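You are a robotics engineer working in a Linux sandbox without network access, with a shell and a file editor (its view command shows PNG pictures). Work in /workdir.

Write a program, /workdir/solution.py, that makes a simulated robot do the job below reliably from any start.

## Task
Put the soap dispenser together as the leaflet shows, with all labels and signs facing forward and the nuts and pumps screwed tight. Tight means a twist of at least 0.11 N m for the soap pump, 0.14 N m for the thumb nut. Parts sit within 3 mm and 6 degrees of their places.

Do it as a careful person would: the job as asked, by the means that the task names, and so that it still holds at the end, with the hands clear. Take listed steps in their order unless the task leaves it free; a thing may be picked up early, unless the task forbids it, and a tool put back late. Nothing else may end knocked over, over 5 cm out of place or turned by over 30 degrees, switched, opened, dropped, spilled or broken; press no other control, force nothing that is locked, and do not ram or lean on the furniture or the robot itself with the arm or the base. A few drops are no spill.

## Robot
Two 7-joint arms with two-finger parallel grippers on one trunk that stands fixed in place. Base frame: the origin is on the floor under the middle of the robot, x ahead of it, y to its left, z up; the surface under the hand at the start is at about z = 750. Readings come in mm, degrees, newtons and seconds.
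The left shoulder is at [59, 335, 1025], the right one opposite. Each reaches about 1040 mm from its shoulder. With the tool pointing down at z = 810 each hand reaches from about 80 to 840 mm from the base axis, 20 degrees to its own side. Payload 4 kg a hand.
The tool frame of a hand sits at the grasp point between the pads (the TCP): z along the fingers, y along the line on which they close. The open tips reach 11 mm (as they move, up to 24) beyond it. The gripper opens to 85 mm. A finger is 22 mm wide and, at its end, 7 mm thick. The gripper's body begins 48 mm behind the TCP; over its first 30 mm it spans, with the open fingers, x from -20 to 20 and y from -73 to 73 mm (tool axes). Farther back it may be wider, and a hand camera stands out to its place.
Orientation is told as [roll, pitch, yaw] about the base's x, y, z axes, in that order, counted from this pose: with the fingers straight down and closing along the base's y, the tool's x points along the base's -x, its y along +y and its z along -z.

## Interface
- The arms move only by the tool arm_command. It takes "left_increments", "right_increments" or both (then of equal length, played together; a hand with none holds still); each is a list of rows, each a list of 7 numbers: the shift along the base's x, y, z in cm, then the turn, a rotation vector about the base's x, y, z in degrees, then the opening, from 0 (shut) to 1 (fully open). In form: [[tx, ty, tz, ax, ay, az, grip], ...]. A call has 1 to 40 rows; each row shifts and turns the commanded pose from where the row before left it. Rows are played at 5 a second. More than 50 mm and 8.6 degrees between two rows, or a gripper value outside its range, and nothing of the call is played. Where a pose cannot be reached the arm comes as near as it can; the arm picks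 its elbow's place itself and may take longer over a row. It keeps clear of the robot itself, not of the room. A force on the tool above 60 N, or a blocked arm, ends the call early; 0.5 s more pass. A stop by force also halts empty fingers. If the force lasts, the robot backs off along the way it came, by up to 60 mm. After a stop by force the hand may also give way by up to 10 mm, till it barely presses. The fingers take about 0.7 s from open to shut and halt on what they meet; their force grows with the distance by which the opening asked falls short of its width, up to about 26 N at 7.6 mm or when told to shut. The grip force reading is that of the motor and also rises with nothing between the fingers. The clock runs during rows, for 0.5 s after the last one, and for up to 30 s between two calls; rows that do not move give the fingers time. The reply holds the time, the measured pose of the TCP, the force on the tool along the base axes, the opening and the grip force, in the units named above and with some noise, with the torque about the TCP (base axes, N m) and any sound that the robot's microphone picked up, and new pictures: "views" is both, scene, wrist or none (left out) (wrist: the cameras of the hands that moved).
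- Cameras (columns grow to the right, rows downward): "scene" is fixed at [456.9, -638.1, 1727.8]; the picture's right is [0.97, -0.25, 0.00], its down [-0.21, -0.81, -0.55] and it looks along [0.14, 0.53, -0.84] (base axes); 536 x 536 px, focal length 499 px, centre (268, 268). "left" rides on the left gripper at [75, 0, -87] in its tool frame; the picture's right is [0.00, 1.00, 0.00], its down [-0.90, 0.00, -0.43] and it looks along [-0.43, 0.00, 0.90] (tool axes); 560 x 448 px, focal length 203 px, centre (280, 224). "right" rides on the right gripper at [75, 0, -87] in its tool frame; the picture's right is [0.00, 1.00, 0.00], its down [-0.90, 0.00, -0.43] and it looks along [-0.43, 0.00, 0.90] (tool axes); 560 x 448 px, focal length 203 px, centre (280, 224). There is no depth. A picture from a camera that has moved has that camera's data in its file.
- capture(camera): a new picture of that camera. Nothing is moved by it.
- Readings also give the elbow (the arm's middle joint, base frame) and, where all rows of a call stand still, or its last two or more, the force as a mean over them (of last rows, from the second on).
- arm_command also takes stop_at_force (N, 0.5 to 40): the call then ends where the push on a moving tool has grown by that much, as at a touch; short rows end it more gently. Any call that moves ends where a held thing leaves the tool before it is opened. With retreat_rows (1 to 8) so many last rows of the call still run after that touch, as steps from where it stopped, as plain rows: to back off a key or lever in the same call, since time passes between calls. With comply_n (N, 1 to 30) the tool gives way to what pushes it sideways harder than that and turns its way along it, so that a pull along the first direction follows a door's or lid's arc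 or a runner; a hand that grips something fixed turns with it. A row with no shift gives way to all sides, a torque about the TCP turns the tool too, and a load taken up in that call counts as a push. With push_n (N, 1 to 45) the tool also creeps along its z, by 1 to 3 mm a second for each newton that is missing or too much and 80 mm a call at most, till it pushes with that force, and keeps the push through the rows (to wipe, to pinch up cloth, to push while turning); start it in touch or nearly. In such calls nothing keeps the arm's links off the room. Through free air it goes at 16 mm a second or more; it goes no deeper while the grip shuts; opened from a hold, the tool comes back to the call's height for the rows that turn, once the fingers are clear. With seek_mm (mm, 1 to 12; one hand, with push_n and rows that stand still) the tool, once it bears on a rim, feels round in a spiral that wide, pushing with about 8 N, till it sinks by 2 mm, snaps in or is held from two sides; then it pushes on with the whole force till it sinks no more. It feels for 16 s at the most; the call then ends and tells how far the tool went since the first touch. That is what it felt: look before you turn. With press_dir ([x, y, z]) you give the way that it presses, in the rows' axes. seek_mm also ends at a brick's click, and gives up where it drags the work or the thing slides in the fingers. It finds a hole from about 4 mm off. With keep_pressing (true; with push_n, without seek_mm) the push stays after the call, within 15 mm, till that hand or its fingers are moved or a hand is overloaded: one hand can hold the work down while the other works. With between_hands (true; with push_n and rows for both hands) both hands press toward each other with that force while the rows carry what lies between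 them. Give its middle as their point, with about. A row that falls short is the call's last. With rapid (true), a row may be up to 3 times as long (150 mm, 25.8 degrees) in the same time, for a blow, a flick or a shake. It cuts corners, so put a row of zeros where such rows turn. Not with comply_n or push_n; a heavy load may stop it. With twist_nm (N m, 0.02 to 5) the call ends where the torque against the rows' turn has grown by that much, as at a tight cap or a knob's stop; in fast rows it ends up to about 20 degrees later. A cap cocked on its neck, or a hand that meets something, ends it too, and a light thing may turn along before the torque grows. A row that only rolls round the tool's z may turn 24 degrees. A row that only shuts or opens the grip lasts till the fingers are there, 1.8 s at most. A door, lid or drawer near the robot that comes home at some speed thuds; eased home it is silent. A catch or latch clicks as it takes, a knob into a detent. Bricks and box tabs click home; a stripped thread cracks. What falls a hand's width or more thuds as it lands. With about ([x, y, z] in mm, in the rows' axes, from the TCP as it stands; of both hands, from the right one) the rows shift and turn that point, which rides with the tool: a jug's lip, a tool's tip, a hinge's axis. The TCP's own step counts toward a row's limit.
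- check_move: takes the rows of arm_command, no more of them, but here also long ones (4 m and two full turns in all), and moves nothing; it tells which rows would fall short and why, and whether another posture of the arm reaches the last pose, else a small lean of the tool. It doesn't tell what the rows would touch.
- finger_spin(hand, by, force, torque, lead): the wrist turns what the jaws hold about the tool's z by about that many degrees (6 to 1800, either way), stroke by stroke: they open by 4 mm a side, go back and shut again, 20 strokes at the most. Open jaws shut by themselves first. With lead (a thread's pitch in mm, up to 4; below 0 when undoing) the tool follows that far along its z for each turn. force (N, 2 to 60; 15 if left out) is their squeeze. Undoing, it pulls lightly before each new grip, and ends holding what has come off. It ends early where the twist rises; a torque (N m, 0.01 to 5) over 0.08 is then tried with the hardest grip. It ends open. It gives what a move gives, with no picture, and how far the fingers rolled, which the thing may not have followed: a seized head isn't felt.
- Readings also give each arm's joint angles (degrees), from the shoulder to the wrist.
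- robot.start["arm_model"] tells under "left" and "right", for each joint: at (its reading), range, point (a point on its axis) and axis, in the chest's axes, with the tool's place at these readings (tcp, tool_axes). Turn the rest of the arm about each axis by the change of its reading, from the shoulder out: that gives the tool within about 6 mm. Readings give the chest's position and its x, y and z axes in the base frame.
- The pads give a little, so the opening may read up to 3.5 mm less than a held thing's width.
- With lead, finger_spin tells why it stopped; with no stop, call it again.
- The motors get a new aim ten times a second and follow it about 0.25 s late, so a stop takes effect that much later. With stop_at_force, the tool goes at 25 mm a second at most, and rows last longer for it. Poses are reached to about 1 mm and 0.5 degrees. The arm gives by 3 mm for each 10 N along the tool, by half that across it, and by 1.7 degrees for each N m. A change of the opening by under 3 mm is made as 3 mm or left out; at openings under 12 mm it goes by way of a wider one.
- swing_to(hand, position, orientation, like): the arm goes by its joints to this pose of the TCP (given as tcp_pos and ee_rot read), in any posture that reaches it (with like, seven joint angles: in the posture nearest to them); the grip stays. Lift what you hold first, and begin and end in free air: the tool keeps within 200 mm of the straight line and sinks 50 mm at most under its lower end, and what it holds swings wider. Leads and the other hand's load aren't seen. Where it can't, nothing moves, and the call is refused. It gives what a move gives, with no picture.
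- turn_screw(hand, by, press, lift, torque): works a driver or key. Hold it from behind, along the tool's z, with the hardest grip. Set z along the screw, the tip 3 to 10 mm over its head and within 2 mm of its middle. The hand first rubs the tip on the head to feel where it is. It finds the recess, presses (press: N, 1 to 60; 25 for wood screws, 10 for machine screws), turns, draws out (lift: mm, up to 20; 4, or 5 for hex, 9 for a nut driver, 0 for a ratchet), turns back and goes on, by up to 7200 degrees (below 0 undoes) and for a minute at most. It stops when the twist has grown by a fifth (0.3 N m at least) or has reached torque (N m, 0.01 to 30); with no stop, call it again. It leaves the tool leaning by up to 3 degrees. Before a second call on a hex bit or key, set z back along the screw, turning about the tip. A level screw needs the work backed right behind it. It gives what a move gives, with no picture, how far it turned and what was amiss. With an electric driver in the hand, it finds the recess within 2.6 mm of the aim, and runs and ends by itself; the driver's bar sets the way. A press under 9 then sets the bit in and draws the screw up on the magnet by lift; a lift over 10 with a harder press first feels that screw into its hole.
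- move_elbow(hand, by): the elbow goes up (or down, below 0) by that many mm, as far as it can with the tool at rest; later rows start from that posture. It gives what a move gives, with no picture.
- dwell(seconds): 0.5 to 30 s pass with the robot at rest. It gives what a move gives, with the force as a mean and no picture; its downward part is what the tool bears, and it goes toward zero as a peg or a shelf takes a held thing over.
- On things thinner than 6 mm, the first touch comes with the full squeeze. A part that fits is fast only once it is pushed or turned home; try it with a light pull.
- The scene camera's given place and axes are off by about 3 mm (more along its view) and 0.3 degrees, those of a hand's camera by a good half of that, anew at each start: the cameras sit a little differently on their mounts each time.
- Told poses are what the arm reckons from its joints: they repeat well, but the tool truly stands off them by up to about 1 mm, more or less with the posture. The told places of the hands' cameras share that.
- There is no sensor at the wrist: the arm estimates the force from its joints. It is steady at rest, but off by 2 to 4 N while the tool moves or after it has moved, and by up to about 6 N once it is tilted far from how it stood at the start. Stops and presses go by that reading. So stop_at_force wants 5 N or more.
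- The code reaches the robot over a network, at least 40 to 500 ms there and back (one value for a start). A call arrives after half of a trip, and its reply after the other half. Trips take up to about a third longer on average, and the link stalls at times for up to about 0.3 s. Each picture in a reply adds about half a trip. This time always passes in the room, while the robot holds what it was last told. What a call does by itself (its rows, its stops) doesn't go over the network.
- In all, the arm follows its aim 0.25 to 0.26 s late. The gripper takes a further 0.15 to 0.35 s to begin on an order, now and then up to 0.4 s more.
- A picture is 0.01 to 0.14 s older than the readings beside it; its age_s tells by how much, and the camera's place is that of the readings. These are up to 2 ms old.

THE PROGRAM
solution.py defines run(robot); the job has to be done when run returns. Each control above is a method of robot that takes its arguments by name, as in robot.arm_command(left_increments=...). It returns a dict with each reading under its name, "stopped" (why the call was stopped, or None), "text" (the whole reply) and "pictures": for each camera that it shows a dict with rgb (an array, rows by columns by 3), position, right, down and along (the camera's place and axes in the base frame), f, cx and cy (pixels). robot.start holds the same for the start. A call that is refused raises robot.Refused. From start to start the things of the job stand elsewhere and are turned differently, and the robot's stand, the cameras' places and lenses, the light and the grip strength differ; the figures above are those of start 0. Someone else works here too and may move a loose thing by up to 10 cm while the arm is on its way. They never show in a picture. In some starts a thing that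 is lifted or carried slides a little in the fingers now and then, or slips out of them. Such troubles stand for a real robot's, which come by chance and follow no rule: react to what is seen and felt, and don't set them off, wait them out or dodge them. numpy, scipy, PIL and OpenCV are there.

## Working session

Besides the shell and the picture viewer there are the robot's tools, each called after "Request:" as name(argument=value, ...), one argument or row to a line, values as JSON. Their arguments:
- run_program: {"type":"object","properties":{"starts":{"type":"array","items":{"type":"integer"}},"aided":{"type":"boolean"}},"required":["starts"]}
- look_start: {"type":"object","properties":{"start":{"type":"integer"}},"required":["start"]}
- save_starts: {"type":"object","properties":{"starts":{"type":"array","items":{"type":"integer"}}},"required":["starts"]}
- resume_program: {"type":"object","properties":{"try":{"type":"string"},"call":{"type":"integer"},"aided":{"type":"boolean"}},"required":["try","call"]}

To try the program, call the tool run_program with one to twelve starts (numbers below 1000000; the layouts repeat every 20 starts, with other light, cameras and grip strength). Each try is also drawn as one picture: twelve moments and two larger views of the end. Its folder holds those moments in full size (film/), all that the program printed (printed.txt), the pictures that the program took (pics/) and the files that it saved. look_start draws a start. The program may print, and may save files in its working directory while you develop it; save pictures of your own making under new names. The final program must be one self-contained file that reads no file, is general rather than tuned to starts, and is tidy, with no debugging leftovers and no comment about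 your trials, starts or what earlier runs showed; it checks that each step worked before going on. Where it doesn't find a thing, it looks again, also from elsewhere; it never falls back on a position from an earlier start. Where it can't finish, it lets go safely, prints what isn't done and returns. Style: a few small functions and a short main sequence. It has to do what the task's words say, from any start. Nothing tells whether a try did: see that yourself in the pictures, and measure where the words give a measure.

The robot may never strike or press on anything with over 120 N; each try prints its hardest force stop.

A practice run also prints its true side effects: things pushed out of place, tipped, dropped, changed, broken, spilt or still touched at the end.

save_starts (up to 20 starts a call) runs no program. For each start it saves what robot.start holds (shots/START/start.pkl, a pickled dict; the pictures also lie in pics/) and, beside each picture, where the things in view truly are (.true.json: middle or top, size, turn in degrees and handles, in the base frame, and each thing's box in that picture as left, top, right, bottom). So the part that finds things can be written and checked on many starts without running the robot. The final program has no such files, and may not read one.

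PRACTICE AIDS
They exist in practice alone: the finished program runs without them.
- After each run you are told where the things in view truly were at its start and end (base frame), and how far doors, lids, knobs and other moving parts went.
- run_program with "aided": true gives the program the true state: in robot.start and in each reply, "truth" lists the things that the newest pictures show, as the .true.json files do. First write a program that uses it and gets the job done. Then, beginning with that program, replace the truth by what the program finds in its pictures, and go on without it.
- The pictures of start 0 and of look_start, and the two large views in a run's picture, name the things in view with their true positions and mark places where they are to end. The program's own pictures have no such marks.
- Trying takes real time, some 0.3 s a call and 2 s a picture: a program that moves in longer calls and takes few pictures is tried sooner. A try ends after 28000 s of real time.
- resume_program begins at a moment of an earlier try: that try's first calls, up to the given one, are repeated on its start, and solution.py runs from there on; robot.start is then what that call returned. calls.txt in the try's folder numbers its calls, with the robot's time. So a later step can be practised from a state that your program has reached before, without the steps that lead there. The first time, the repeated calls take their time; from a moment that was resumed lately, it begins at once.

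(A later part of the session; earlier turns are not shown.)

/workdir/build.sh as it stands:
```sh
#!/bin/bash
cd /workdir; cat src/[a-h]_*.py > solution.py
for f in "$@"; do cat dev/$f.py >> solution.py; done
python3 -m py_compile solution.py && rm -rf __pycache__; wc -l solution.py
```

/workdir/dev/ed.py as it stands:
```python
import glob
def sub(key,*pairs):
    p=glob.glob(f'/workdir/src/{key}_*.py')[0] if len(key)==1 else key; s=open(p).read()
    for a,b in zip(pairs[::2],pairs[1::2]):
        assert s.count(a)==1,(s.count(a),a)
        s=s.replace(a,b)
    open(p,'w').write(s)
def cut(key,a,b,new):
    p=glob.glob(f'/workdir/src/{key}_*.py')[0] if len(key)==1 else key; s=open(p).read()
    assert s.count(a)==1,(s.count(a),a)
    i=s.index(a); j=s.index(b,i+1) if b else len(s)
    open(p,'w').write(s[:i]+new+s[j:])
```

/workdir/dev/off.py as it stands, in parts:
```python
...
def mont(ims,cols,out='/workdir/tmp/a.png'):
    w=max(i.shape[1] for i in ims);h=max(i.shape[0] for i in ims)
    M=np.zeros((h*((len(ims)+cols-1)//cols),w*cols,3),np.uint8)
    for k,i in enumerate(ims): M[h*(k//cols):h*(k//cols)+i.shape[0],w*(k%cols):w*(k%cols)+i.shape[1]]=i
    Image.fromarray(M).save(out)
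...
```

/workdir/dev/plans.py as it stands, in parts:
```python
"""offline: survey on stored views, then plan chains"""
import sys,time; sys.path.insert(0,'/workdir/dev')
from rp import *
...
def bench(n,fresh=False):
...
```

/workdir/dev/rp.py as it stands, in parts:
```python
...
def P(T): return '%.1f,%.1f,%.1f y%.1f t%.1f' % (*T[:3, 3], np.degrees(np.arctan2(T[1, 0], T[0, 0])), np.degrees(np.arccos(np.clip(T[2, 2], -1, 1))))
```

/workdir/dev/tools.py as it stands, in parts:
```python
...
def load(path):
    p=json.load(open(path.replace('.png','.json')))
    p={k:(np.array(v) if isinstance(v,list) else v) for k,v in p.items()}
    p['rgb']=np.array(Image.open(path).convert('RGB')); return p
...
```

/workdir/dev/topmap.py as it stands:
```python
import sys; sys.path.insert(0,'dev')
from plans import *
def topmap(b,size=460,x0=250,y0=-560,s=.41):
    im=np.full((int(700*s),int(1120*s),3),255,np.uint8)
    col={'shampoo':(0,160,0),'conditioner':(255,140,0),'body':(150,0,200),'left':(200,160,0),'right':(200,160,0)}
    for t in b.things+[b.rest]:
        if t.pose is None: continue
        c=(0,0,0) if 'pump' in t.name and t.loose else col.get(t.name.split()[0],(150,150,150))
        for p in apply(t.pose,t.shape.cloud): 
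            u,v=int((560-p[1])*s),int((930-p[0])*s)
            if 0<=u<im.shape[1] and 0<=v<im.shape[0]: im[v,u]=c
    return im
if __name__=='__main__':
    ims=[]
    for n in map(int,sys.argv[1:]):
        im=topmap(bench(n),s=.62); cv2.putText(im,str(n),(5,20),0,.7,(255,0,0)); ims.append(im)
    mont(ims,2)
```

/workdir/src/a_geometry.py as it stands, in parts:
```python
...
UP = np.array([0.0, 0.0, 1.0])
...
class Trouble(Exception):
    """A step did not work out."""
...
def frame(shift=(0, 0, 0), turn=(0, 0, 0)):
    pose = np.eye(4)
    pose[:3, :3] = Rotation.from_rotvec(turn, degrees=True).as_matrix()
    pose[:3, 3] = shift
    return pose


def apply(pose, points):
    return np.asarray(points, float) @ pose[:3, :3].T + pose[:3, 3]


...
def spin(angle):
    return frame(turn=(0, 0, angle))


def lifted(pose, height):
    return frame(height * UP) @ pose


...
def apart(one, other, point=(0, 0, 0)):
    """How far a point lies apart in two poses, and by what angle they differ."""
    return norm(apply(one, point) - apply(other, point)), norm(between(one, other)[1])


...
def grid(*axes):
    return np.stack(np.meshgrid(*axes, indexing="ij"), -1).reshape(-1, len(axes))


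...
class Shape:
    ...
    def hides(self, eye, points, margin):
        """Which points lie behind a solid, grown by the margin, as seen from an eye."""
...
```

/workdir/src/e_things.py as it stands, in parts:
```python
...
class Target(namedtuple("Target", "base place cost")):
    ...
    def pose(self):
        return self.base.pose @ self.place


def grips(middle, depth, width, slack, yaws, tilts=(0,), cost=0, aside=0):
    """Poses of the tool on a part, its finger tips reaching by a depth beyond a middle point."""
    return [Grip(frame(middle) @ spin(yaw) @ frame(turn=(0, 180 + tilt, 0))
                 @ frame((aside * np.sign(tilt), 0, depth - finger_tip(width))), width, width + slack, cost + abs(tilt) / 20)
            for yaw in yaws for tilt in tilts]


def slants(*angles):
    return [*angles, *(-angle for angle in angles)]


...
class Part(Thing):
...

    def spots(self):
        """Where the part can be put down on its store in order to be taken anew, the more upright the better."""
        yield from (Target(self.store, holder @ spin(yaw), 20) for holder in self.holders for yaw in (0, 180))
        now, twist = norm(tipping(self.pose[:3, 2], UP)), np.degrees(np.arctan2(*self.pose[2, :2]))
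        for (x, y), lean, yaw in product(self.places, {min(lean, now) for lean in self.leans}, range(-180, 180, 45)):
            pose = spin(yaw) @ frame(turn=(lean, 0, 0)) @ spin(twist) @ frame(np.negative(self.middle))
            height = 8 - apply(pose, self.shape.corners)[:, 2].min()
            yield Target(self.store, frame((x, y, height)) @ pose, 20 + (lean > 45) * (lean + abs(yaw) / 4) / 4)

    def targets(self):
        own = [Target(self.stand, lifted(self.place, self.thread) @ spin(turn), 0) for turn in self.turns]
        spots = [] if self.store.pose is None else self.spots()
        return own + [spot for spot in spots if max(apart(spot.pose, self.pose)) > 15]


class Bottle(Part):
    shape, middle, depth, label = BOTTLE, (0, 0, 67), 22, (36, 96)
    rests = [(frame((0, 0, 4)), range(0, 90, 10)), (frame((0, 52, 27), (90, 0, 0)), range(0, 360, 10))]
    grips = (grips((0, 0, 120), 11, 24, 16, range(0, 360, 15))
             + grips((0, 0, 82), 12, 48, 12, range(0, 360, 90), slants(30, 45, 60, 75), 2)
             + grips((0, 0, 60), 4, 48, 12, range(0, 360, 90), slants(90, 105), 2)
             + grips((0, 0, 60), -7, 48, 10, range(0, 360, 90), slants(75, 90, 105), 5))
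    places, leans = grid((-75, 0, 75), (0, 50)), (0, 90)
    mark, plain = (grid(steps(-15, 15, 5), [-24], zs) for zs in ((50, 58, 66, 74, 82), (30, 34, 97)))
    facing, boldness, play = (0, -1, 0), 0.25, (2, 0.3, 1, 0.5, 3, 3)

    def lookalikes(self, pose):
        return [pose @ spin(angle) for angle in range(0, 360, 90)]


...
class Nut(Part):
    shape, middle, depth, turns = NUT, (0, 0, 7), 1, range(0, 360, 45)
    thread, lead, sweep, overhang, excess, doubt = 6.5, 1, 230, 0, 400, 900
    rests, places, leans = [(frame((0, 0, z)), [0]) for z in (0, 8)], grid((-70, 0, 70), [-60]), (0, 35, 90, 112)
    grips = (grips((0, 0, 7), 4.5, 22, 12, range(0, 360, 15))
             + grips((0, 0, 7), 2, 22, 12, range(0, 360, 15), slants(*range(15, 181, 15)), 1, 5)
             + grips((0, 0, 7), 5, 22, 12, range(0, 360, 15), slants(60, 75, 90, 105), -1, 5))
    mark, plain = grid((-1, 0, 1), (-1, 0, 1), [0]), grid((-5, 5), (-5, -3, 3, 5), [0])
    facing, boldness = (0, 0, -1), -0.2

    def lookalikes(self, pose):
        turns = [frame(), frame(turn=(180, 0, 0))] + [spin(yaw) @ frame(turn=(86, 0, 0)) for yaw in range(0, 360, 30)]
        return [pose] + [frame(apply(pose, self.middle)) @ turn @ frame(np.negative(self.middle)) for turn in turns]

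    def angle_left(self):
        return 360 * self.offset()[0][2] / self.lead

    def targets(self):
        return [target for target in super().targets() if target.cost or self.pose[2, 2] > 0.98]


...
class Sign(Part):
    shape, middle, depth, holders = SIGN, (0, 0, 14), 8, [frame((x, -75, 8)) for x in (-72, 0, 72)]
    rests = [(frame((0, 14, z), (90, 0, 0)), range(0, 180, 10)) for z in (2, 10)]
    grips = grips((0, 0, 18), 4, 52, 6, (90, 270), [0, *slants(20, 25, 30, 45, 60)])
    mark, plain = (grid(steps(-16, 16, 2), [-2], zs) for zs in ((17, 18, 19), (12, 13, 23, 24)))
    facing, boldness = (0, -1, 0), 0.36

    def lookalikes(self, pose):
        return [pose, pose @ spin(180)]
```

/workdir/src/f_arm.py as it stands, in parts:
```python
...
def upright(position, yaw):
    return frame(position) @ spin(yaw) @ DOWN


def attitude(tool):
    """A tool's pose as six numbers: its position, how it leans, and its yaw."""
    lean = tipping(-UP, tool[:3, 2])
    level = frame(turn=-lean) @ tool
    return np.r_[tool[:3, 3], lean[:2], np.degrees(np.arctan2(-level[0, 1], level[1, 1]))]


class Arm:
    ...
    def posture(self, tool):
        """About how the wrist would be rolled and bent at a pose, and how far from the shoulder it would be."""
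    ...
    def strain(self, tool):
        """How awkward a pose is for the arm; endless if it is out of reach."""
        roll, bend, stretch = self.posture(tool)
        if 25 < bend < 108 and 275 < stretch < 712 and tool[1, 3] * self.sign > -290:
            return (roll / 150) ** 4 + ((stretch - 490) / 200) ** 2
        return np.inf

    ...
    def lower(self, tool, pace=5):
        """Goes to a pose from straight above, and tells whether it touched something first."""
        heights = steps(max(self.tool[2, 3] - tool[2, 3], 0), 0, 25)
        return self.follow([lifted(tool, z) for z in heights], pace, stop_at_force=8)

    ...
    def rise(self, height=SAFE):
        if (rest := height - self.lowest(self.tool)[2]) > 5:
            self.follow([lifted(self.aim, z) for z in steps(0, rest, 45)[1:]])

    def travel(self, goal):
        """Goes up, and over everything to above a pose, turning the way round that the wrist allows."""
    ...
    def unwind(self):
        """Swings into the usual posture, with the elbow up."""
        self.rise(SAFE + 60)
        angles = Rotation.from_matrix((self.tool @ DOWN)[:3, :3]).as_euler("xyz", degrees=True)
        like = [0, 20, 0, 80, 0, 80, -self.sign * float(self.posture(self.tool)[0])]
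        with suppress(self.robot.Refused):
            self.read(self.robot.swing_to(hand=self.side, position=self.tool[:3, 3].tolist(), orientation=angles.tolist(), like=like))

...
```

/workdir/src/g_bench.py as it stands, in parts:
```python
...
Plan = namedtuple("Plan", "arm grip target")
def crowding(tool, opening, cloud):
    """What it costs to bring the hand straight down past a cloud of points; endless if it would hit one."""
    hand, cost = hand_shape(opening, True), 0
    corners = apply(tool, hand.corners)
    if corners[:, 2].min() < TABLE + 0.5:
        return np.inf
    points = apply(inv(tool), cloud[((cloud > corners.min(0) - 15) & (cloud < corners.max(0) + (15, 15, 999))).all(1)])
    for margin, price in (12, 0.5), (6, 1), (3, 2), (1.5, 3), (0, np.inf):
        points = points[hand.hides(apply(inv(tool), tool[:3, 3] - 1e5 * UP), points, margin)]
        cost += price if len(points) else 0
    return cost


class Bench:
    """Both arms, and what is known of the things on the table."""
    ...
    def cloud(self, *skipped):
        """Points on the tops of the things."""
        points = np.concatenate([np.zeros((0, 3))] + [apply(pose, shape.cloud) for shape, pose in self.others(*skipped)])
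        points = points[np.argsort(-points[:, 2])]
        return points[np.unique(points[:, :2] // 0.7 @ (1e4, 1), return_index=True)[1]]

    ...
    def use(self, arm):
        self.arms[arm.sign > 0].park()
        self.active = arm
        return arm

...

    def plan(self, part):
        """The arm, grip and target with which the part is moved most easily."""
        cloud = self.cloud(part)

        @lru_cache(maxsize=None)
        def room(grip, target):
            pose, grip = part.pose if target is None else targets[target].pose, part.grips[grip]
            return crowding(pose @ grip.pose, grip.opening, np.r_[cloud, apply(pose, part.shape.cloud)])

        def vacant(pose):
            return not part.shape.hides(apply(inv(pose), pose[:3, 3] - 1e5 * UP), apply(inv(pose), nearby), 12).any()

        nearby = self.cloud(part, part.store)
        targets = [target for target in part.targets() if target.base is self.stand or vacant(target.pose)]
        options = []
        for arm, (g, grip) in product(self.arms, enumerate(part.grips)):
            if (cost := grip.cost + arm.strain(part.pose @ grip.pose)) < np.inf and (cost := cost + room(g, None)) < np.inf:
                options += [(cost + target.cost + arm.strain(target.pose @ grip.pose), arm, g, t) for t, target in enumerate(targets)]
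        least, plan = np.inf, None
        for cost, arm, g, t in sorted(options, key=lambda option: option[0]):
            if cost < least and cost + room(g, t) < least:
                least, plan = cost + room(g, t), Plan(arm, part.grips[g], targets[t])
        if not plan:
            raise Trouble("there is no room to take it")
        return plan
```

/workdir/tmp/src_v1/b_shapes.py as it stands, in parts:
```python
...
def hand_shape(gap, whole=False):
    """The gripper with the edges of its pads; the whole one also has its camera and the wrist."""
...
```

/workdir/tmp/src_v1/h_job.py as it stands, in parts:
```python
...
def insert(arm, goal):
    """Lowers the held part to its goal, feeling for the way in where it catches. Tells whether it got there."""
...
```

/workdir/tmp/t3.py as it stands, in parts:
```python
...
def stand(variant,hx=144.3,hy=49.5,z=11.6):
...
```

```bash
cd /workdir && cat > tmp/q.py <<'EOF'
import sys; sys.path.insert(0,'dev')
from plans import *
for n in (20,24,30,37):
    b=bench(n)
    for p in b.parts[:-1]: p.pose=b.stand.pose@p.place
    p=b.parts[-1]; T=b.stand.pose@p.place; cl=b.cloud(p); print(n,P(b.stand.pose),P(p.pose)); a=b.arms[0]
    for g in p.grips:
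        r=crowding(T@g.pose,g.opening,np.r_[cl,apply(T,p.shape.cloud)])
        if r<np.inf: print('  ',attitude(g.pose)[3:].round(),'room',r,crowding(p.pose@g.pose,g.opening,cl),'put',np.round(a.posture(T@g.pose)),np.round(b.arms[1].posture(T@g.pose)),'pick',np.round(a.posture(p.pose@g.pose)),np.round(a.posture(p.pose@spin(180)@g.pose)))
EOF
OMP_NUM_THREADS=1 python3 tmp/q.py
```

```text
20 540.3,-48.5,750.0 y-130.8 t0.0 530.2,293.0,758.0 y-89.7 t0.0
   [20. -0. 90.] room 6.5 1.5 put [-147.   19.  474.] [ 59.  44. 467.] pick [-102.   11.  367.] [  9.  72. 587.]
   [25. -0. 90.] room 6.5 1.5 put [-122.   12.  447.] [ 51.  46. 464.] pick [-51.  13. 339.] [  9.  80. 613.]
   [30. -0. 90.] room 6.5 1.5 put [-71.  11. 421.] [ 44.  50. 464.] pick [-27.  22. 313.] [  8.  88. 637.]
   [45. -0. 90.] room 6.5 6.5 put [-15.  37. 352.] [ 29.  62. 470.] pick [ -7.  58. 245.] [  7. 114. 704.]
   [ 45.  -0. -90.] room 6.5 6.5 put [165.  37. 352.] [-151.   62.  470.] pick [173.  58. 245.] [-173.  114.  704.]
   [ 60.  -0. -90.] room 6.5 6.5 put [173.  71. 311.] [-160.   75.  489.] pick [-179.  100.  211.] [-174.  143.  760.]
24 429.8,54.9,750.0 y-112.3 t0.0 429.0,442.2,758.0 y-89.9 t0.0
   [20. -0. 90.] room 6.5 1.5 put [-78.  19. 362.] [ 58.  40. 439.] pick [-27.   6. 285.] [ -1.  60. 497.]
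   [25. -0. 90.] room 6.5 1.5 put [-51.  22. 338.] [ 49.  43. 435.] pick [-17.  16. 260.] [ -2.  67. 522.]
   [30. -0. 90.] room 6.5 1.5 put [-32.  28. 316.] [ 41.  47. 433.] pick [-16.  28. 235.] [ -2.  74. 545.]
   [45. -0. 90.] room 6.5 6.5 put [ -1.  55. 263.] [ 25.  59. 437.] pick [-26.  69. 176.] [ -2.  94. 611.]
   [ 45.  -0. -90.] room 6.5 6.5 put [179.  55. 263.] [-155.   59.  437.] pick [154.  69. 176.] [178.  94. 611.]
   [ 60.  -0. -90.] room 6.5 6.5 put [-163.   83.  244.] [-165.   72.  456.] pick [129. 101. 162.] [176. 114. 667.]
30 386.9,-97.4,750.0 y-88.6 t0.0 380.2,292.2,758.0 y-90.0 t0.0
   [20. -0. 90.] room 6.5 1.5 put [-80.  46. 542.] [ 34.  22. 253.] pick [-24.  21. 221.] [ 13.  52. 439.]
   [25. -0. 90.] room 6.5 1.5 put [-71.  47. 533.] [ 16.  30. 232.] pick [-11.  33. 194.] [ 12.  59. 464.]
   [30. -0. 90.] room 6.5 1.5 put [-63.  48. 525.] [  3.  39. 213.] pick [ -3.  49. 167.] [ 11.  65. 488.]
   [45. -0. 90.] room 6.5 6.5 put [-42.  57. 513.] [-27.  68. 174.] pick [ 40. 139. 101.] [  9.  84. 554.]
   [ 45.  -0. -90.] room 6.5 6.5 put [138.  57. 513.] [153.  68. 174.] pick [-140.  139.  101.] [-171.   84.  554.]
   [ 60.  -0. -90.] room 6.5 6.5 put [152.  70. 517.] [130.  82. 180.] pick [-38. 137. 103.] [-172.  102.  612.]
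37 333.1,-16.9,750.0 y-60.6 t0.0 329.9,391.2,758.0 y-90.0 t0.0
   [20. -0. 90.] room 6.5 1.5 put [-55.  53. 521.] [ 43.  16. 266.] pick [-22.  25. 178.] [  5.  47. 391.]
   [25. -0. 90.] room 6.5 1.5 put [-50.  56. 525.] [ 21.  25. 239.] pick [-20.  41. 152.] [  5.  54. 416.]
   [30. -0. 90.] room 6.5 1.5 put [-45.  60. 529.] [ 10.  37. 213.] pick [-23.  64. 126.] [  4.  60. 439.]
   [45. -0. 90.] room 6.5 6.5 put [-35.  72. 549.] [-14.  87. 149.] pick [-75. 125.  71.] [  3.  78. 505.]
   [ 45.  -0. -90.] room 6.5 6.5 put [145.  72. 549.] [166.  87. 149.] pick [105. 125.  71.] [-177.   78.  505.]
   [ 60.  -0. -90.] room 6.5 6.5 put [151.  85. 576.] [128. 129. 134.] pick [ 35. 108. 103.] [-177.   94.  563.]
```

```bash
cd /workdir && cat > dev/exp3.py <<'EOF'

def run(robot):
    np.set_printoptions(precision=0, suppress=True)
    print([(j["range"]) for j in list(robot.start["arm_model"]["left"].values())[0]] if isinstance(list(robot.start["arm_model"]["left"].values())[0][0], dict) else str(robot.start["arm_model"]["left"])[:600])
    b = Bench(robot); arm = b.use(b.arms[0]); arm.opening = 58
    grip = grips((0, 0, 18), 4, 52, 6, (90, 270), slants(25))
    grip = [g for g in grip if attitude(g.pose)[3] > 0 and attitude(g.pose)[5] > 0][0]
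    def show(tag, t0): print("   ", tag, "model", np.array(arm.posture(arm.tool)), np.array(arm.reply["left_joint angles"]), np.array(arm.reply["left_elbow"]), "err %.1f %.1f" % apart(arm.tool, goal), "%.0fs" % (arm.reply["time"] - t0))
    for x, y, yaw in (430, 60, -140), (430, 60, -128), (430, 60, -116), (430, 60, -150), (430, 370, -90), (430, 250, -100), (390, 290, -90):
        goal = frame((x, y, 790)) @ spin(yaw) @ grip.pose; print(x, y, yaw, np.array(arm.posture(goal)))
        try:
            arm.travel(upright((500, 300, 1000), 180)); arm.unwind()
            t0 = arm.reply["time"]; arm.travel(goal); show("over", t0)
            t0 = arm.reply["time"]; s = arm.lower(goal); show("down %s" % s, t0)
            print("    F", arm.reply["left_ft_force"])
            t0 = arm.reply["time"]; arm.rise(); show("up", t0)
        except Trouble as e: print(e, arm.reply["text"][:200])
EOF
./build.sh exp3
```

```text
1177 solution.py
```

Request:
run_program(
  starts=[0],
  aided=true,
)

```text
start 0: the program ran to its end; ended at 175 s after 46 calls; force stops 0; side effects: none; picture: runs/033_start0/film.png
truly, at the start (base frame, mm): dispenser stand middle [540.0, -50.0, 817.0], turned -131.0 degrees; shampoo refill middle [605.0, 151.0, 825.0], turned -177.0 degrees; shampoo sign middle [530.0, 220.0, 772.0], turned -90.0 degrees; conditioner refill middle [645.0, 298.0, 825.0], turned -95.0 degrees; conditioner sign middle [530.0, 148.0, 772.0], turned -90.0 degrees; body wash refill middle [665.0, 220.0, 825.0], turned -87.0 degrees; body wash sign middle [530.0, 292.0, 772.0], turned -90.0 degrees; lock plate middle [720.0, -95.0, 774.0], turned -90.0 degrees; soap pump middle [640.0, -319.0, 842.0], turned -90.0 degrees; soap pump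 middle [640.0, -389.0, 842.0], turned -90.0 degrees; soap pump middle [639.0, -459.0, 842.0], turned -90.0 degrees; thumb nut middle [700.0, -515.0, 761.0], turned 26.0 degrees; thumb nut middle [575.0, -324.0, 765.0], turned 157.0 degrees; refill board middle [605.0, 220.0, 758.0], turned -90.0 degrees; pump board middle [608.0, -389.0, 809.0], turned -90.0 degrees
truly, at the end (base frame, mm): dispenser stand middle [540.0, -50.0, 817.0], turned -131.0 degrees; shampoo refill middle [605.0, 151.0, 825.0], turned -177.0 degrees; shampoo sign middle [530.0, 220.0, 772.0], turned -90.0 degrees; conditioner refill middle [645.0, 298.0, 825.0], turned -95.0 degrees; conditioner sign middle [530.0, 148.0, 772.0], turned -90.0 degrees; body wash refill middle [665.0, 220.0, 825.0], turned -87.0 degrees; body wash sign middle [530.0, 292.0, 772.0], turned -90.0 degrees; lock plate middle [720.0, -95.0, 774.0], turned -90.0 degrees; soap pump middle [640.0, -319.0, 842.0], turned -90.0 degrees; soap pump middle [640.0, -389.0, 842.0], turned -90.0 degrees; soap pump middle [639.0, -459.0, 842.0], turned -90.0 degrees; thumb nut middle [700.0, -515.0, 761.0], turned 26.0 degrees; thumb nut middle [575.0, -324.0, 765.0], turned 157.0 degrees; refill board middle [605.0, 220.0, 758.0], turned -90.0 degrees; pump board middle [608.0, -389.0, 809.0], turned -90.0 degrees
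 265.  275. 1388.] err 0.7 0.2 7s
    F [-2.0, 0.3, 0.4]
    up model [164.  29. 399.] [  37.   10.    8.  117.  -20.   31. -145.] [ 121.  291. 1439.] err 148.6 0.2 2s
430 60 -128 [-74.   7. 333.]
    over model [-168.   29.  396.] [  44.    9.   10.  118.   -7.   29. -171.] [ 113.  287. 1440.] err 149.4 0.2 4s
    down False model [-76.   7. 334.] [  31.   29.   -6.  129.  -27.   -3. -150.] [ 236.  232. 1394.] err 0.3 0.2 7s
    F [-1.0, 1.5, 1.3]
    up model [-168.   29.  395.] [  57.    9.   25.  118.  -12.   29. -165.] [ 104.  274. 1440.] err 148.8 0.1 2s
430 60 -116 [-72.  14. 336.]
    over model [-140.   32.  396.] [  5.  14. -42. 116.  32.  33. 138.] [ 154.  329. 1435.] err 148.7 0.4 6s
    down False model [-72.  14. 336.] [ 36.  29.  -6. 128. 101.   9.  67.] [ 229.  215. 1393.] err 1.7 0.4 7s
    F [-1.2, 0.8, 1.2]
    up model [-142.   33.  398.] [  4.  14. -44. 116.  32.  34. 138.] [ 158.  331. 1434.] err 149.0 0.0 2s
430 60 -150 [ 90.   6. 349.]
    over model [144.  33. 411.] [  31.   11.    5.  115.  -25.   36. -128.] [ 134.  292. 1437.] err 148.8 0.3 4s
    down False model [ 92.   6. 350.] [  12.   32.  -19.  126.  -48.    5. -100.] [ 274.  288. 1385.] err 0.9 0.3 7s
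    F [0.2, 0.7, 1.6]
    up model [143.  33. 409.] [  33.   11.    8.  115.  -27.   36. -126.] [ 132.  289. 1437.] err 148.4 0.1 2s
430 370 -90 [-28.  13. 248.]
    over model [-177.   28.  328.] [   8.   -2.   17.  130.   -7.   28. -165.] [  46.  338. 1445.] err 149.2 0.4 5s
    down False model [-30.  13. 249.] [ -35.   28.  -33.  143.  -43.  -17. -127.] [ 216.  446. 1398.] err 1.1 0.4 7s
    F [-1.0, 0.3, 1.0]
    up model [-177.   27.  327.] [  18.   -3.   28.  130.   -6.   27. -166.] [  46.  341. 1445.] err 148.4 0.3 2s
430 250 -100 [-36.  15. 255.]
    over model [-154.   29.  332.] [-15.  -0. -28. 128.   3.  27. 175.] [  52.  334. 1446.] err 149.2 0.4 6s
    down False model [-35.  16. 254.] [ 27.  24.  18. 144.  28. -14. 149.] [ 218.  254. 1407.] err 1.5 0.2 7s
    F [-2.2, 0.6, 1.8]
    up model [-156.   29.  334.] [-13.  -0. -26. 128.   2.  28. 176.] [  54.  335. 1446.] err 149.4 0.3 2s
390 290 -90 [-26.  22. 213.]
    over model [-143.   32.  302.] [ -3.  -8. -13. 134.   5.  29. 166.] [   3.  332. 1442.] err 149.8 0.2 6s
    down True model [-76.  13. 238.] [-47.  40. -86. 145.  90.  51.  75.] [ 233.  529. 1353.] err 46.1 0.5 6s
    F [-0.6, 1.4, 0.3]
    up model [-143.   32.  304.] [ -66.   37. -114.  133.   62.   62.  101.] [ 148.  563. 1364.] err 148.5 0.4 1s
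```

```bash
cd /workdir && cat runs/033_start0/printed.txt
```

```text
{'at': [-7.73, 22.95, -33.04, 79.9, 12.5, 80.76, 154.8], 'range': [[-175.0, 175.0], [-126.0, 126.0], [-175.0, 175.0], [2.0, 145.0], [-175.0, 175.0], [-117.0, 117.0], [-175.0, 175.0]], 'point': [[60.0, 330.0, -128.4], [59.3, 335.3, 0.0], [139.7, 352.7, 193.7], [218.6, 358.0, 388.8], [402.2, 264.6, 356.7], [496.8, 219.9, 339.8], [496.8, 219.9, 172.3]], 'axis': [[0.0, 0.0, -1.0], [-0.1345, 0.9909, 0.0], [0.3864, 0.0524, 0.9208], [0.3848, 0.8982, -0.2126], [0.893, -0.4206, -0.1603], [0.4262, 0.9046, 0.001], [0.0007, 0.0008, -1.0]], 'slides': [False, False, False, False, False, False, False], 'tcp'
430 60 -140 [-18.   0. 338.]
    over model [165.  30. 400.] [  36.   10.    7.  117.  -18.   31. -146.] [ 122.  291. 1439.] err 147.4 0.4 4s
    down False model [-20.   1. 337.] [  16.   30.  -18.  128.  -36.   -2. -124.] [ 265.  275. 1388.] err 0.7 0.2 7s
    F [-2.0, 0.3, 0.4]
    up model [164.  29. 399.] [  37.   10.    8.  117.  -20.   31. -145.] [ 121.  291. 1439.] err 148.6 0.2 2s
430 60 -128 [-74.   7. 333.]
    over model [-168.   29.  396.] [  44.    9.   10.  118.   -7.   29. -171.] [ 113.  287. 1440.] err 149.4 0.2 4s
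    down False model [-76.   7. 334.] [  31.   29.   -6.  129.  -27.   -3. -150.] [ 236.  232. 1394.] err 0.3 0.2 7s
    F [-1.0, 1.5, 1.3]
    up model [-168.   29.  395.] [  57.    9.   25.  118.  -12.   29. -165.] [ 104.  274. 1440.] err 148.8 0.1 2s
430 60 -116 [-72.  14. 336.]
    over model [-140.   32.  396.] [  5.  14. -42. 116.  32.  33. 138.] [ 154.  329. 1435.] err 148.7 0.4 6s
    down False model [-72.  14. 336.] [ 36.  29.  -6. 128. 101.   9.  67.] [ 229.  215. 1393.] err 1.7 0.4 7s
    F [-1.2, 0.8, 1.2]
    up model [-142.   33.  398.] [  4.  14. -44. 116.  32.  34. 138.] [ 158.  331. 1434.] err 149.0 0.0 2s
430 60 -150 [ 90.   6. 349.]
    over model [144.  33. 411.] [  31.   11.    5.  115.  -25.   36. -128.] [ 134.  292. 1437.] err 148.8 0.3 4s
    down False model [ 92.   6. 350.] [  12.   32.  -19.  126.  -48.    5. -100.] [ 274.  288. 1385.] err 0.9 0.3 7s
    F [0.2, 0.7, 1.6]
    up model [143.  33. 409.] [  33.   11.    8.  115.  -27.   36. -126.] [ 132.  289. 1437.] err 148.4 0.1 2s
430 370 -90 [-28.  13. 248.]
    over model [-177.   28.  328.] [   8.   -2.   17.  130.   -7.   28. -165.] [  46.  338. 1445.] err 149.2 0.4 5s
    down False model [-30.  13. 249.] [ -35.   28.  -33.  143.  -43.  -17. -127.] [ 216.  446. 1398.] err 1.1 0.4 7s
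    F [-1.0, 0.3, 1.0]
    up model [-177.   27.  327.] [  18.   -3.   28.  130.   -6.   27. -166.] [  46.  341. 1445.] err 148.4 0.3 2s
430 250 -100 [-36.  15. 255.]
    over model [-154.   29.  332.] [-15.  -0. -28. 128.   3.  27. 175.] [  52.  334. 1446.] err 149.2 0.4 6s
    down False model [-35.  16. 254.] [ 27.  24.  18. 144.  28. -14. 149.] [ 218.  254. 1407.] err 1.5 0.2 7s
    F [-2.2, 0.6, 1.8]
    up model [-156.   29.  334.] [-13.  -0. -26. 128.   2.  28. 176.] [  54.  335. 1446.] err 149.4 0.3 2s
390 290 -90 [-26.  22. 213.]
    over model [-143.   32.  302.] [ -3.  -8. -13. 134.   5.  29. 166.] [   3.  332. 1442.] err 149.8 0.2 6s
    down True model [-76.  13. 238.] [-47.  40. -86. 145.  90.  51.  75.] [ 233.  529. 1353.] err 46.1 0.5 6s
    F [-0.6, 1.4, 0.3]
    up model [-143.   32.  304.] [ -66.   37. -114.  133.   62.   62.  101.] [ 148.  563. 1364.] err 148.5 0.4 1s
```

```bash
cd /workdir && cat > tmp/e1.py <<'EOF'
import sys; sys.path.insert(0,'/workdir/dev')
from ed import *
sub('f','if 25 < bend < 108 and 275 < stretch','if bend < 108 and 255 < stretch')
sub('e','[0, *slants(20, 25, 30, 45, 60)]','[0, *slants(24, 30, 45, 60)]',
'grips((0, 0, 7), 5, 22, 12, range(0, 360, 15), slants(60, 75, 90, 105), -1, 5)','grips((0, 0, 7), 4.5, 22, 12, range(0, 360, 15), slants(60, 75, 90, 105), -1, 2)',
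'''    def spots(self):
        """Where the part can be put down on its store in order to be taken anew, the more upright the better."""
        yield from (Target(self.store, holder @ spin(yaw), 20) for holder in self.holders for yaw in (0, 180))
''','''    def targets(self):
        return [Target(self.stand, lifted(self.place, self.thread) @ spin(turn), 0) for turn in self.turns]

    def spots(self):
        """Where the part can be put down on its store in order to be taken anew, the more upright the better."""
        yield from (Target(self.store, holder @ spin(yaw), 0) for holder in self.holders for yaw in (0, 180))
''','20 + (lean > 45) * (lean + abs(yaw) / 4) / 4)','(lean > 45) * (lean + abs(yaw) / 4) / 4)',
'''
    def targets(self):
        own = [Target(self.stand, lifted(self.place, self.thread) @ spin(turn), 0) for turn in self.turns]
        spots = [] if self.store.pose is None else self.spots()
        return own + [spot for spot in spots if max(apart(spot.pose, self.pose)) > 15]
''','',
'return [target for target in super().targets() if target.cost or self.pose[2, 2] > 0.98]','return super().targets() if self.pose[2, 2] > 0.98 else []')
cut('g','    def plan(self, part):',None,'''    def easiest(self, part, pose, targets):
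        """What it costs at the least to bring a part from a pose to one of some targets, and the plan for that."""
        cloud = self.cloud(part)

        def room(grip, at):
            return crowding(at @ grip.pose, grip.opening, np.r_[cloud, apply(at, part.shape.cloud)])

        options, least, easiest = [], np.inf, None
        for arm, grip in product(self.arms, part.grips if targets else []):
            if (cost := grip.cost + arm.strain(pose @ grip.pose)) < np.inf and (cost := cost + room(grip, pose)) < np.inf:
                options += [(cost + to.cost + arm.strain(to.pose @ grip.pose), Plan(arm, grip, to)) for to in targets]
        for cost, plan in sorted(options, key=lambda option: option[0]):
            if cost < least and (cost := cost + room(plan.grip, plan.target.pose)) < least:
                least, easiest = cost, plan
        return least, easiest

    def plan(self, part):
        """How to bring a part to its place, or else to a free spot from which that is easier."""
        plan = self.easiest(part, part.pose, part.targets())[1]
        if not plan and part.store.pose is not None:
            nearby, spots = self.cloud(part, part.store), []
            for spot in part.spots():
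                back = inv(spot.pose)
                taken = part.shape.hides(apply(back, spot.pose[:3, 3] - 1e5 * UP), apply(back, nearby), 12).any()
                if not taken and max(apart(spot.pose, part.pose)) > 15:
                    spots.append(spot._replace(cost=self.easiest(part, spot.pose, part.targets())[0]) if part.holders else spot)
            plan = self.easiest(part, part.pose, spots)[1]
        if not plan:
            raise Trouble("there is no room to take it")
        return plan
''')
EOF
python3 tmp/e1.py; cat > tmp/q.py <<'EOF'
import sys; sys.path.insert(0,'dev')
from topmap import *
ims=[]
for n,k in ((24,0),(25,4),(30,5),(32,5)):
    b=bench(n); p=b.parts[k]
    for q in b.parts[:(0 if k==0 else 4)]: q.pose=b.stand.pose@q.place
    c=apply(p.pose,p.middle); s=2.2; im=np.full((660,660,3),255,np.uint8); cl=np.r_[b.cloud(p),apply(p.pose,p.shape.cloud)]
    for x in cl[np.argsort(cl[:,2])]:
        h=int(np.clip((x[2]-750)/170,0,1)*255); col=cv2.applyColorMap(np.uint8([[h]]),cv2.COLORMAP_JET)[0,0][::-1]
        cv2.circle(im,(int(330-(x[1]-c[1])*s),int(330-(x[0]-c[0])*s)),2,col.tolist(),-1)
    cv2.putText(im,str(n),(5,20),0,.7,(255,0,0)); ims.append(im)
mont(ims,2)
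EOF
OMP_NUM_THREADS=1 python3 tmp/q.py
```

```text
(no output)
```

View /workdir/tmp/a.png

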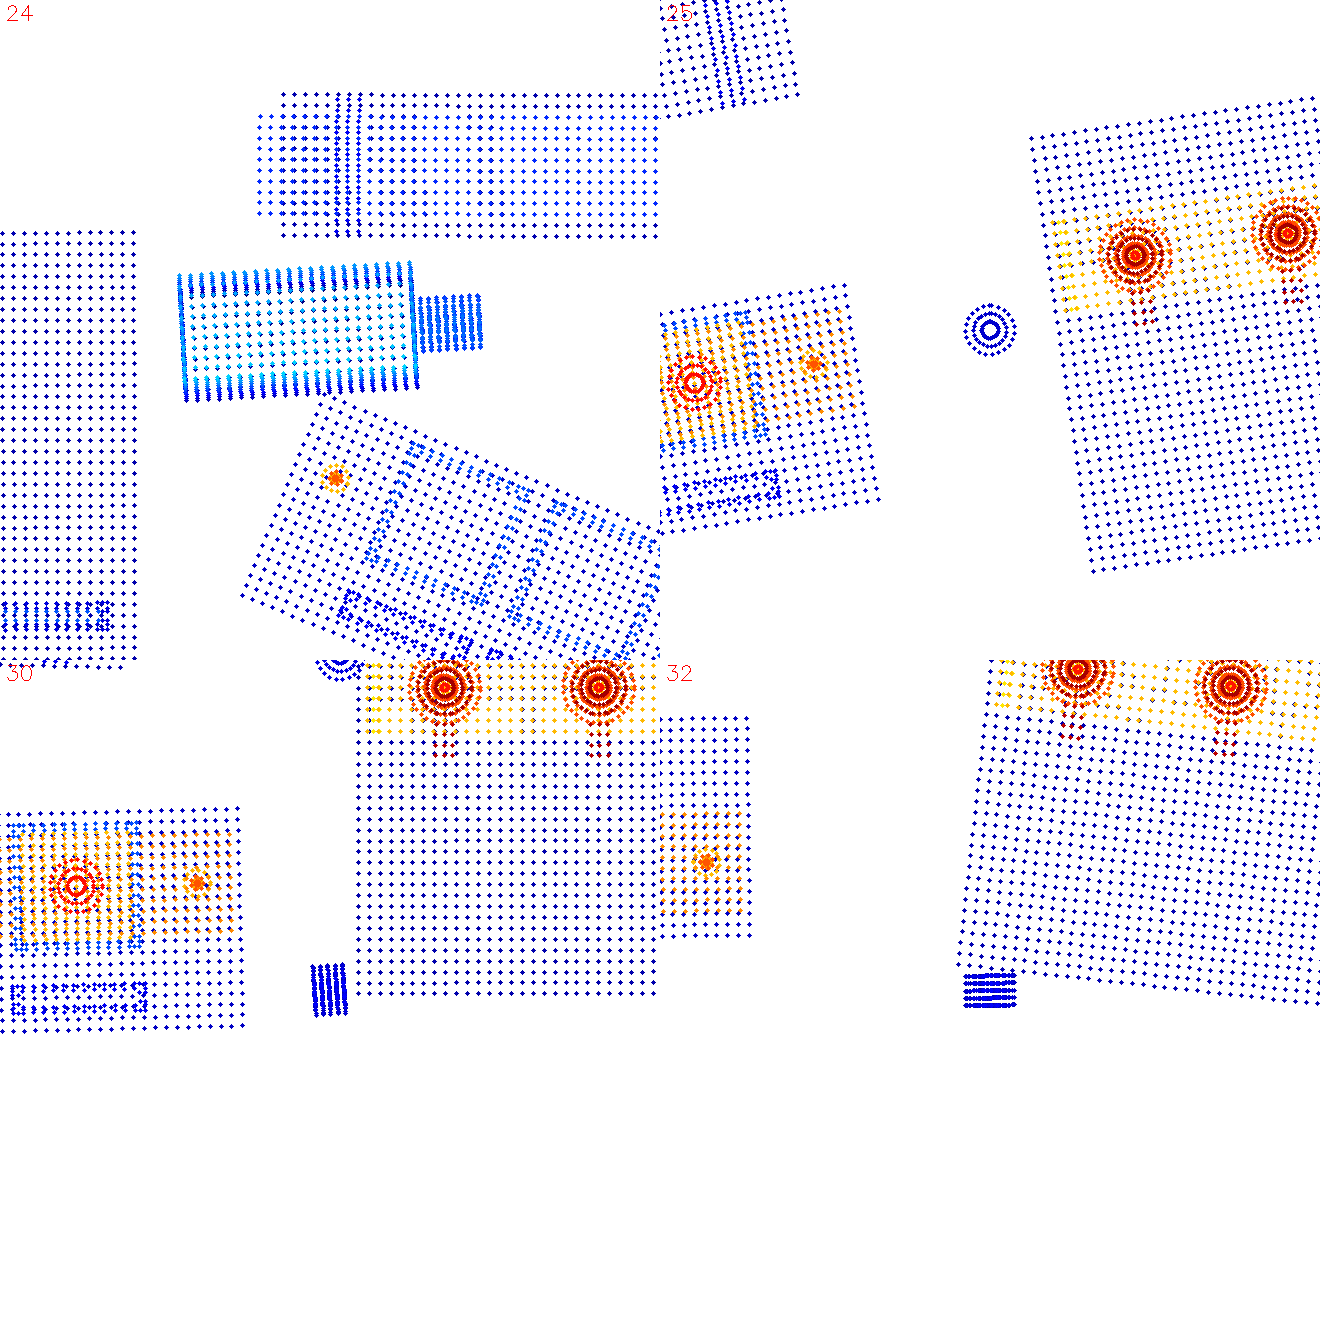

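```bash
cd /workdir && cat > tmp/q.py <<'EOF'
import sys; sys.path.insert(0,'dev')
from plans import *
def margin(tool,opening,cloud):
    hand=hand_shape(opening,True); c=apply(tool,hand.corners)
    pts=apply(inv(tool),cloud[((cloud>c.min(0)-15)&(cloud<c.max(0)+(15,15,999))).all(1)]); e=apply(inv(tool),tool[:3,3]-1e5*UP)
    for m in (12,9,6,4.5,3,1.5,0,-1.5,-3):
        pts=pts[hand.hides(e,pts,m)]
        if not len(pts): return m,c[:,2].min()-750
    return -9,0
b=bench(25); p=b.parts[4]
for built in (4,0):
    b=bench(25); p=b.parts[4]; p.pose[2,3]=750
    for q in b.parts[:built]: q.pose=b.stand.pose@q.place
    cl=b.cloud(p); R=[]
    for slack in (12,8):
        for g in grips((0,0,7),2,22,slack,range(0,360,5),slants(10,20,30,40,45,50,60),1,5):
            T=p.pose@g.pose; s=min(a.strain(T) for a in b.arms)
            if s<np.inf: R.append((*margin(T,g.opening,cl),slack,attitude(T)[3:].round().tolist(),round(s,1)))
    R.sort(key=lambda r:-r[0]); print(built,sum(r[0]>=0 for r in R)); [print('  ',r) for r in R[:8]]
import pickle
d=pickle.load(open('runs/021_start8/looks.pkl','rb'))
for l in d['looks']:
    if l['held']:
        c=[c for c in d['calls'] if c[0]==l['n']][0]; print(l['held'],c[3][c[2]+'_ft_force'],end='; ')
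EOF
OMP_NUM_THREADS=1 python3 tmp/q.py; grep -n "sign" runs/021_start8/debug.txt | grep -E "PLAN|picked|IN_PLACE|TROUBLE" | cut -c1-170; grep -A12 "PLAN shampoo sign" runs/021_start8/debug.txt | head -30 | cut -c1-170
```

```text
4 15
   (0, np.float64(-3.752800169081297), 12, [13.0, -48.0, 15.0], np.float64(0.9))
   (0, np.float64(2.3859766590865092), 12, [13.0, -48.0, -165.0], np.float64(1.2))
   (0, np.float64(1.9251096332469615), 12, [16.0, -58.0, -165.0], np.float64(1.3))
   (0, np.float64(2.7080376424820543), 8, [7.0, -39.0, 10.0], np.float64(0.7))
   (0, np.float64(2.4124955743509418), 8, [8.0, -44.0, 10.0], np.float64(0.7))
   (0, np.float64(-3.7528001725843296), 8, [9.0, -49.0, 10.0], np.float64(0.7))
   (0, np.float64(-28.108905842155764), 8, [11.0, -59.0, 10.0], np.float64(0.7))
   (0, np.float64(-3.752800169081297), 8, [13.0, -48.0, 15.0], np.float64(0.9))
0 119
   (3, np.float64(4.5329896406066155), 12, [-11.0, -16.0, -35.0], np.float64(0.3))
   (3, np.float64(3.394617199456434), 8, [-5.0, -30.0, 170.0], np.float64(0.5))
   (3, np.float64(2.7080376376784443), 8, [-7.0, -39.0, 170.0], np.float64(0.5))
   (3, np.float64(2.4124955695914423), 8, [-8.0, -44.0, 170.0], np.float64(0.6))
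   (3, np.float64(2.151867180159911), 8, [-8.0, -49.0, 170.0], np.float64(0.7))
   (3, np.float64(1.7430047848165486), 8, [-10.0, -59.0, 170.0], np.float64(0.9))
   (3, np.float64(3.3946172006183133), 8, [-2.0, -30.0, 175.0], np.float64(0.6))
   (3, np.float64(2.708037638816336), 8, [-3.0, -40.0, 175.0], np.float64(0.6))
shampoo refill [0.4, -1.5, -1.3]; shampoo refill [0.2, -1.5, -0.8]; conditioner refill [1.0, -1.0, -1.9]; conditioner refill [1.1, -1.9, -0.6]; conditioner refill [0.5, -1.3, -0.7]; conditioner refill [1.8, -1.4, -0.5]; body wash refill [-0.1, -1.5, -0.6]; body wash refill [1.1, -1.5, 0.7]; lock plate [0.6, 0.0, -0.7]; lock plate [-0.3, 0.1, -1.9]; left thumb nut [-0.4, 0.5, 0.2]; left thumb nut [1.3, 1.1, 0.6]; right thumb nut [-0.7, -0.9, 0.0]; right thumb nut [1.1, 0.2, -0.3]; shampoo pump [-1.3, -0.4, 0.6]; shampoo pump [0.3, -0.6, -0.8]; conditioner pump [0.5, -0.7, 0.0]; conditioner pump [-0.2, -0.1, -0.6]; body wash pump [-1.1, -0.7, -1.1]; body wash pump [-0.9, -0.4, 0.7]; shampoo sign [0.7, -0.1, -0.8]; shampoo sign [1.3, -1.2, 1.0]; shampoo sign [0.5, -1.6, 0.9]; shampoo sign [0.3, -2.3, 1.1]; 604:[908 2430s] IN_PLACE shampoo sign False [368.3  12.1  -4.5] [  0.1   0.  170.9] 
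605:[908 2430s] PLAN shampoo sign right grip [-0.  -7.1 33.2 25.  -0.  90. ] to stand -70.0,-35.0,12.0 y0.0 t0.0 rolls 91 -18 0.4s
612:[919 2460s]  picked shampoo sign r 423.4,270.8,806.0 lean 0,-25 yaw -0 roll 87/92 gap 52.1
641:[942 2529s] IN_PLACE shampoo sign False [-0.8  0.5  0.4] [  0.1   0.  180. ] 
642:[942 2529s] PLAN shampoo sign left grip [  0.    7.1  33.2 -25.    0.  -90. ] to refill board 0.0,-75.0,8.0 y0.0 t0.0 rolls 45 12 0.6s
649:[954 2559s]  picked shampoo sign l 509.1,-89.9,810.6 lean -4,25 yaw -171 roll 42/45 gap 52.1
669:[972 2609s] IN_PLACE shampoo sign False [363.6  14.2   0. ] [ 3.6 -4.9 -0.2] 
680:[978 2628s] IN_PLACE shampoo sign False [363.7  14.3  -1.4] [ 3.6 -4.9 -0.5] 
695:[987 2657s] IN_PLACE shampoo sign False [363.4  13.6  -0.9] [ 3.7 -4.9  0.7] 
706:[994 2679s] IN_PLACE shampoo sign False [363.7  14.4  -1.5] [ 3.6 -4.9 -0.4] 
715:[1000 2698s] IN_PLACE shampoo sign False [363.4  14.3  -0.1] [ 3.6 -4.9 -0.1] 
726:[1006 2719s] IN_PLACE shampoo sign False [370.3  14.4  -1.9] [ 2.4 -8.9 -4.1] 
727:[1006 2719s] PLAN shampoo sign left grip [-0.  -7.1 33.2 25.  -0.  90. ] to stand -70.0,-35.0,12.0 y0.0 t0.0 rolls 24 45 0.4s
730:[1009 2725s] TROUBLE the shampoo sign is not where it was @ home_in<approach<pick<advance<persist<run
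[908 2430s] PLAN shampoo sign right grip [-0.  -7.1 33.2 25.  -0.  90. ] to stand -70.0,-35.0,12.0 y0.0 t0.0 rolls 91 -18 0.4s
[909 2433s]  unwind l 430.5,508.5,1110.1 lean 0,-0 yaw -180 roll -30/-19 [-14.4, 13.3, 15.3, 79.8, -3.6, 87.4, 29.5]
[910 2434s]      -> l 430.8,508.6,1109.8 lean -0,-0 yaw 180 roll -30/-19 [-14.4, 13.3, 15.3, 79.8, -3.5, 87.3, 29.5]
[913 2443s]  look r 423.6,271.4,972.4 lean 0,-25 yaw -0 roll 99/105
[913 2443s]   find shampoo sign 1 v True q 0.81/0.81 n1 430.5,270.3,756.8 y-89.6 t0.0 ERR [ 0.5  0.3 -1.2] y0 T0 0.0s
[916 2453s]  look r 423.8,270.5,822.5 lean 0,-25 yaw 0 roll 88/94
[916 2453s]   find shampoo sign 2 v True q 0.90/0.90 n1 430.0,270.2,757.7 y-90.0 t0.0 ERR [ 0.   0.2 -0.3] y-0 T0 0.0s
[919 2460s]  picked shampoo sign r 423.4,270.8,806.0 lean 0,-25 yaw -0 roll 87/92 gap 52.1
[922 2469s]  look r 505.3,-90.9,984.8 lean -4,25 yaw -171 roll -18/-20 held ERR [-0.5 -0.  -0.4] y0 T0
[922 2469s]   find stand 1 v True q 0.79/0.79 n1 453.0,-27.7,748.7 y99.0 t0.1 ERR [ 0.   0.2 -0.8] y-0 T0 0.1s
[925 2479s]  look r 505.0,-90.2,814.1 lean -4,25 yaw -171 roll -16/-18 held ERR [ 0.2  0.7 -0.1] y0 T0
[925 2479s]   find stand 2 v True q 0.72/0.72 n1 452.4,-27.5,748.7 y98.9 t0.1 ERR [-0.6  0.4 -0.8] y-0 T0 0.1s
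[925 2479s] OFFSET [-1.2 -2.2  0. ]
--
[942 2529s] PLAN shampoo sign left grip [  0.    7.1  33.2 -25.    0.  -90. ] to refill board 0.0,-75.0,8.0 y0.0 t0.0 rolls 45 12 0.6s
[944 2535s]  unwind r 429.7,-510.7,1110.5 lean -0,-0 yaw 180 roll 29/19 [-17.1, 13.2, 12.2, 79.6, -2.9, 87.4, 28.9]
[945 2536s]      -> r 429.8,-510.1,1110.6 lean -0,-0 yaw 180 roll 30/19 [-14.6, 13.2, 15.4, 79.7, -3.6, 87.4, 29.6]
[948 2543s]  look l 504.6,-90.6,971.6 lean -8,21 yaw -170 roll 47/50
[948 2543s]   find shampoo sign 1 v True q 0.75/0.75 n1 500.5,-91.7,761.3 y-81.1 t0.0 ERR [ 1.5  0.3 -0.7] y180 T0 0.0s
[951 2553s]  look l 508.8,-91.1,826.8 lean -4,25 yaw -171 roll 43/46
[951 2553s]   find shampoo sign 2 v True q 0.72/0.72 n1 500.9,-91.3,762.5 y-81.1 t0.0 ERR [1.9 0.7 0.5] y180 T0 0.0s
[954 2559s]  picked shampoo sign l 509.1,-89.9,810.6 lean -4,25 yaw -171 roll 42/45 gap 52.1
[957 2565s]  look l 439.0,271.4,983.8 lean -0,25 yaw -180 roll 5/13 held ERR [0.8 0.3 0.8] y-180 T0
[957 2565s]   find refill board 1 v True q 0.69/0.69 n1 505.5,271.0,750.0 y-90.0 t0.0 ERR [0.5 1.  0. ] y-0 T0 0.0s
[960 2576s]  look l 439.1,271.3,812.6 lean -0,25 yaw 180 roll 3/12 HOLD change [-1.4 -0.   2. ] [ 0.  -1.7  0. ] held ERR [-0.8  1.3 -0.7] y180 T0
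[960 2576s]   find refill board 2 v True q 0.68/0.68 n1 505.4,271.1,750.0 y-90.0 t0.0 ERR [0.4 1.1 0. ] y-0 T0 0.0s
[960 2576s]  insert goal 439.6,271.2,793.6 aim err [0.3 0.2 0.4] [ 0.   0.1 -0.1]
--
[1006 2719s] PLAN shampoo sign left grip [-0.  -7.1 33.2 25.  -0.  90. ] to stand -70.0,-35.0,12.0 y0.0 t0.0 rolls 24 45 0.4s
[1009 2725s]  look l 437.4,267.5,976.7 lean 6,28 yaw -173 roll 26/23
```

```bash
cd /workdir && cat > tmp/e1.py <<'EOF'
import sys; sys.path.insert(0,'/workdir/dev')
from ed import *
cut('e','''    grips = (grips((0, 0, 120), 11''','''    places, leans = grid((-75''','''    grips = (grips((0, 0, 120), 11, 24, 16, range(0, 360, 15))
             + grips((0, 0, 82), 12, 48, 12, range(0, 360, 90), slants(30, 45, 60, 75), 2)
             + [grip for z, depth in product((25, 45, 65, 90), (5, -7))
                for grip in grips((0, 0, z), depth, 48, 10, range(0, 360, 90), slants(75, 90, 105), 5 - depth / 4)])
''')
cut('e','''    grips = (grips((0, 0, 7), 4.5, 22, 12''','''    mark, plain = grid((-1''','''    grips = (grips((0, 0, 7), 4.5, 22, 12, range(0, 360, 10))
             + grips((0, 0, 7), 2, 22, 10, range(0, 360, 10), slants(*range(15, 181, 15)), 1, 5)
             + grips((0, 0, 7), 4.5, 22, 10, range(0, 360, 10), slants(60, 75, 90, 105), -1, 2))
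''')
sub('g','(1.5, 3), (0, np.inf):','(1.5, 3), (0, 25), (-2.5, np.inf):')
cut('g','    def plan(self, part):',None,'''    def plan(self, part):
        """How to bring a part to its place, or else to a free spot from which that is easier."""
        cost, plan = self.easiest(part, part.pose, part.targets())
        if cost > 25 and part.store.pose is not None:
            nearby, spots = self.cloud(part, part.store), []
            for spot in part.spots():
                back = inv(spot.pose)
                taken = part.shape.hides(apply(back, spot.pose[:3, 3] - 1e5 * UP), apply(back, nearby), 12).any()
                if not taken and max(apart(spot.pose, part.pose)) > 15:
                    spots.append(spot._replace(cost=self.easiest(part, spot.pose, part.targets())[0]) if part.holders else spot)
            detour, other = self.easiest(part, part.pose, spots)
            plan = other if detour + 10 < cost else plan
        if not plan:
            raise Trouble("there is no room to take it")
        return plan
''')
EOF
python3 tmp/e1.py; export OMP_NUM_THREADS=1; time ( python3 dev/plans.py fresh $(seq 20 29) > tmp/o1 2>&1 & python3 dev/plans.py fresh $(seq 30 39) > tmp/o2 2>&1; wait ); cat tmp/o1 tmp/o2
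```

```text
Still running in the background as job /tmp/bash_jobs.1000/f61697ea42d1 (pid 6687).
```

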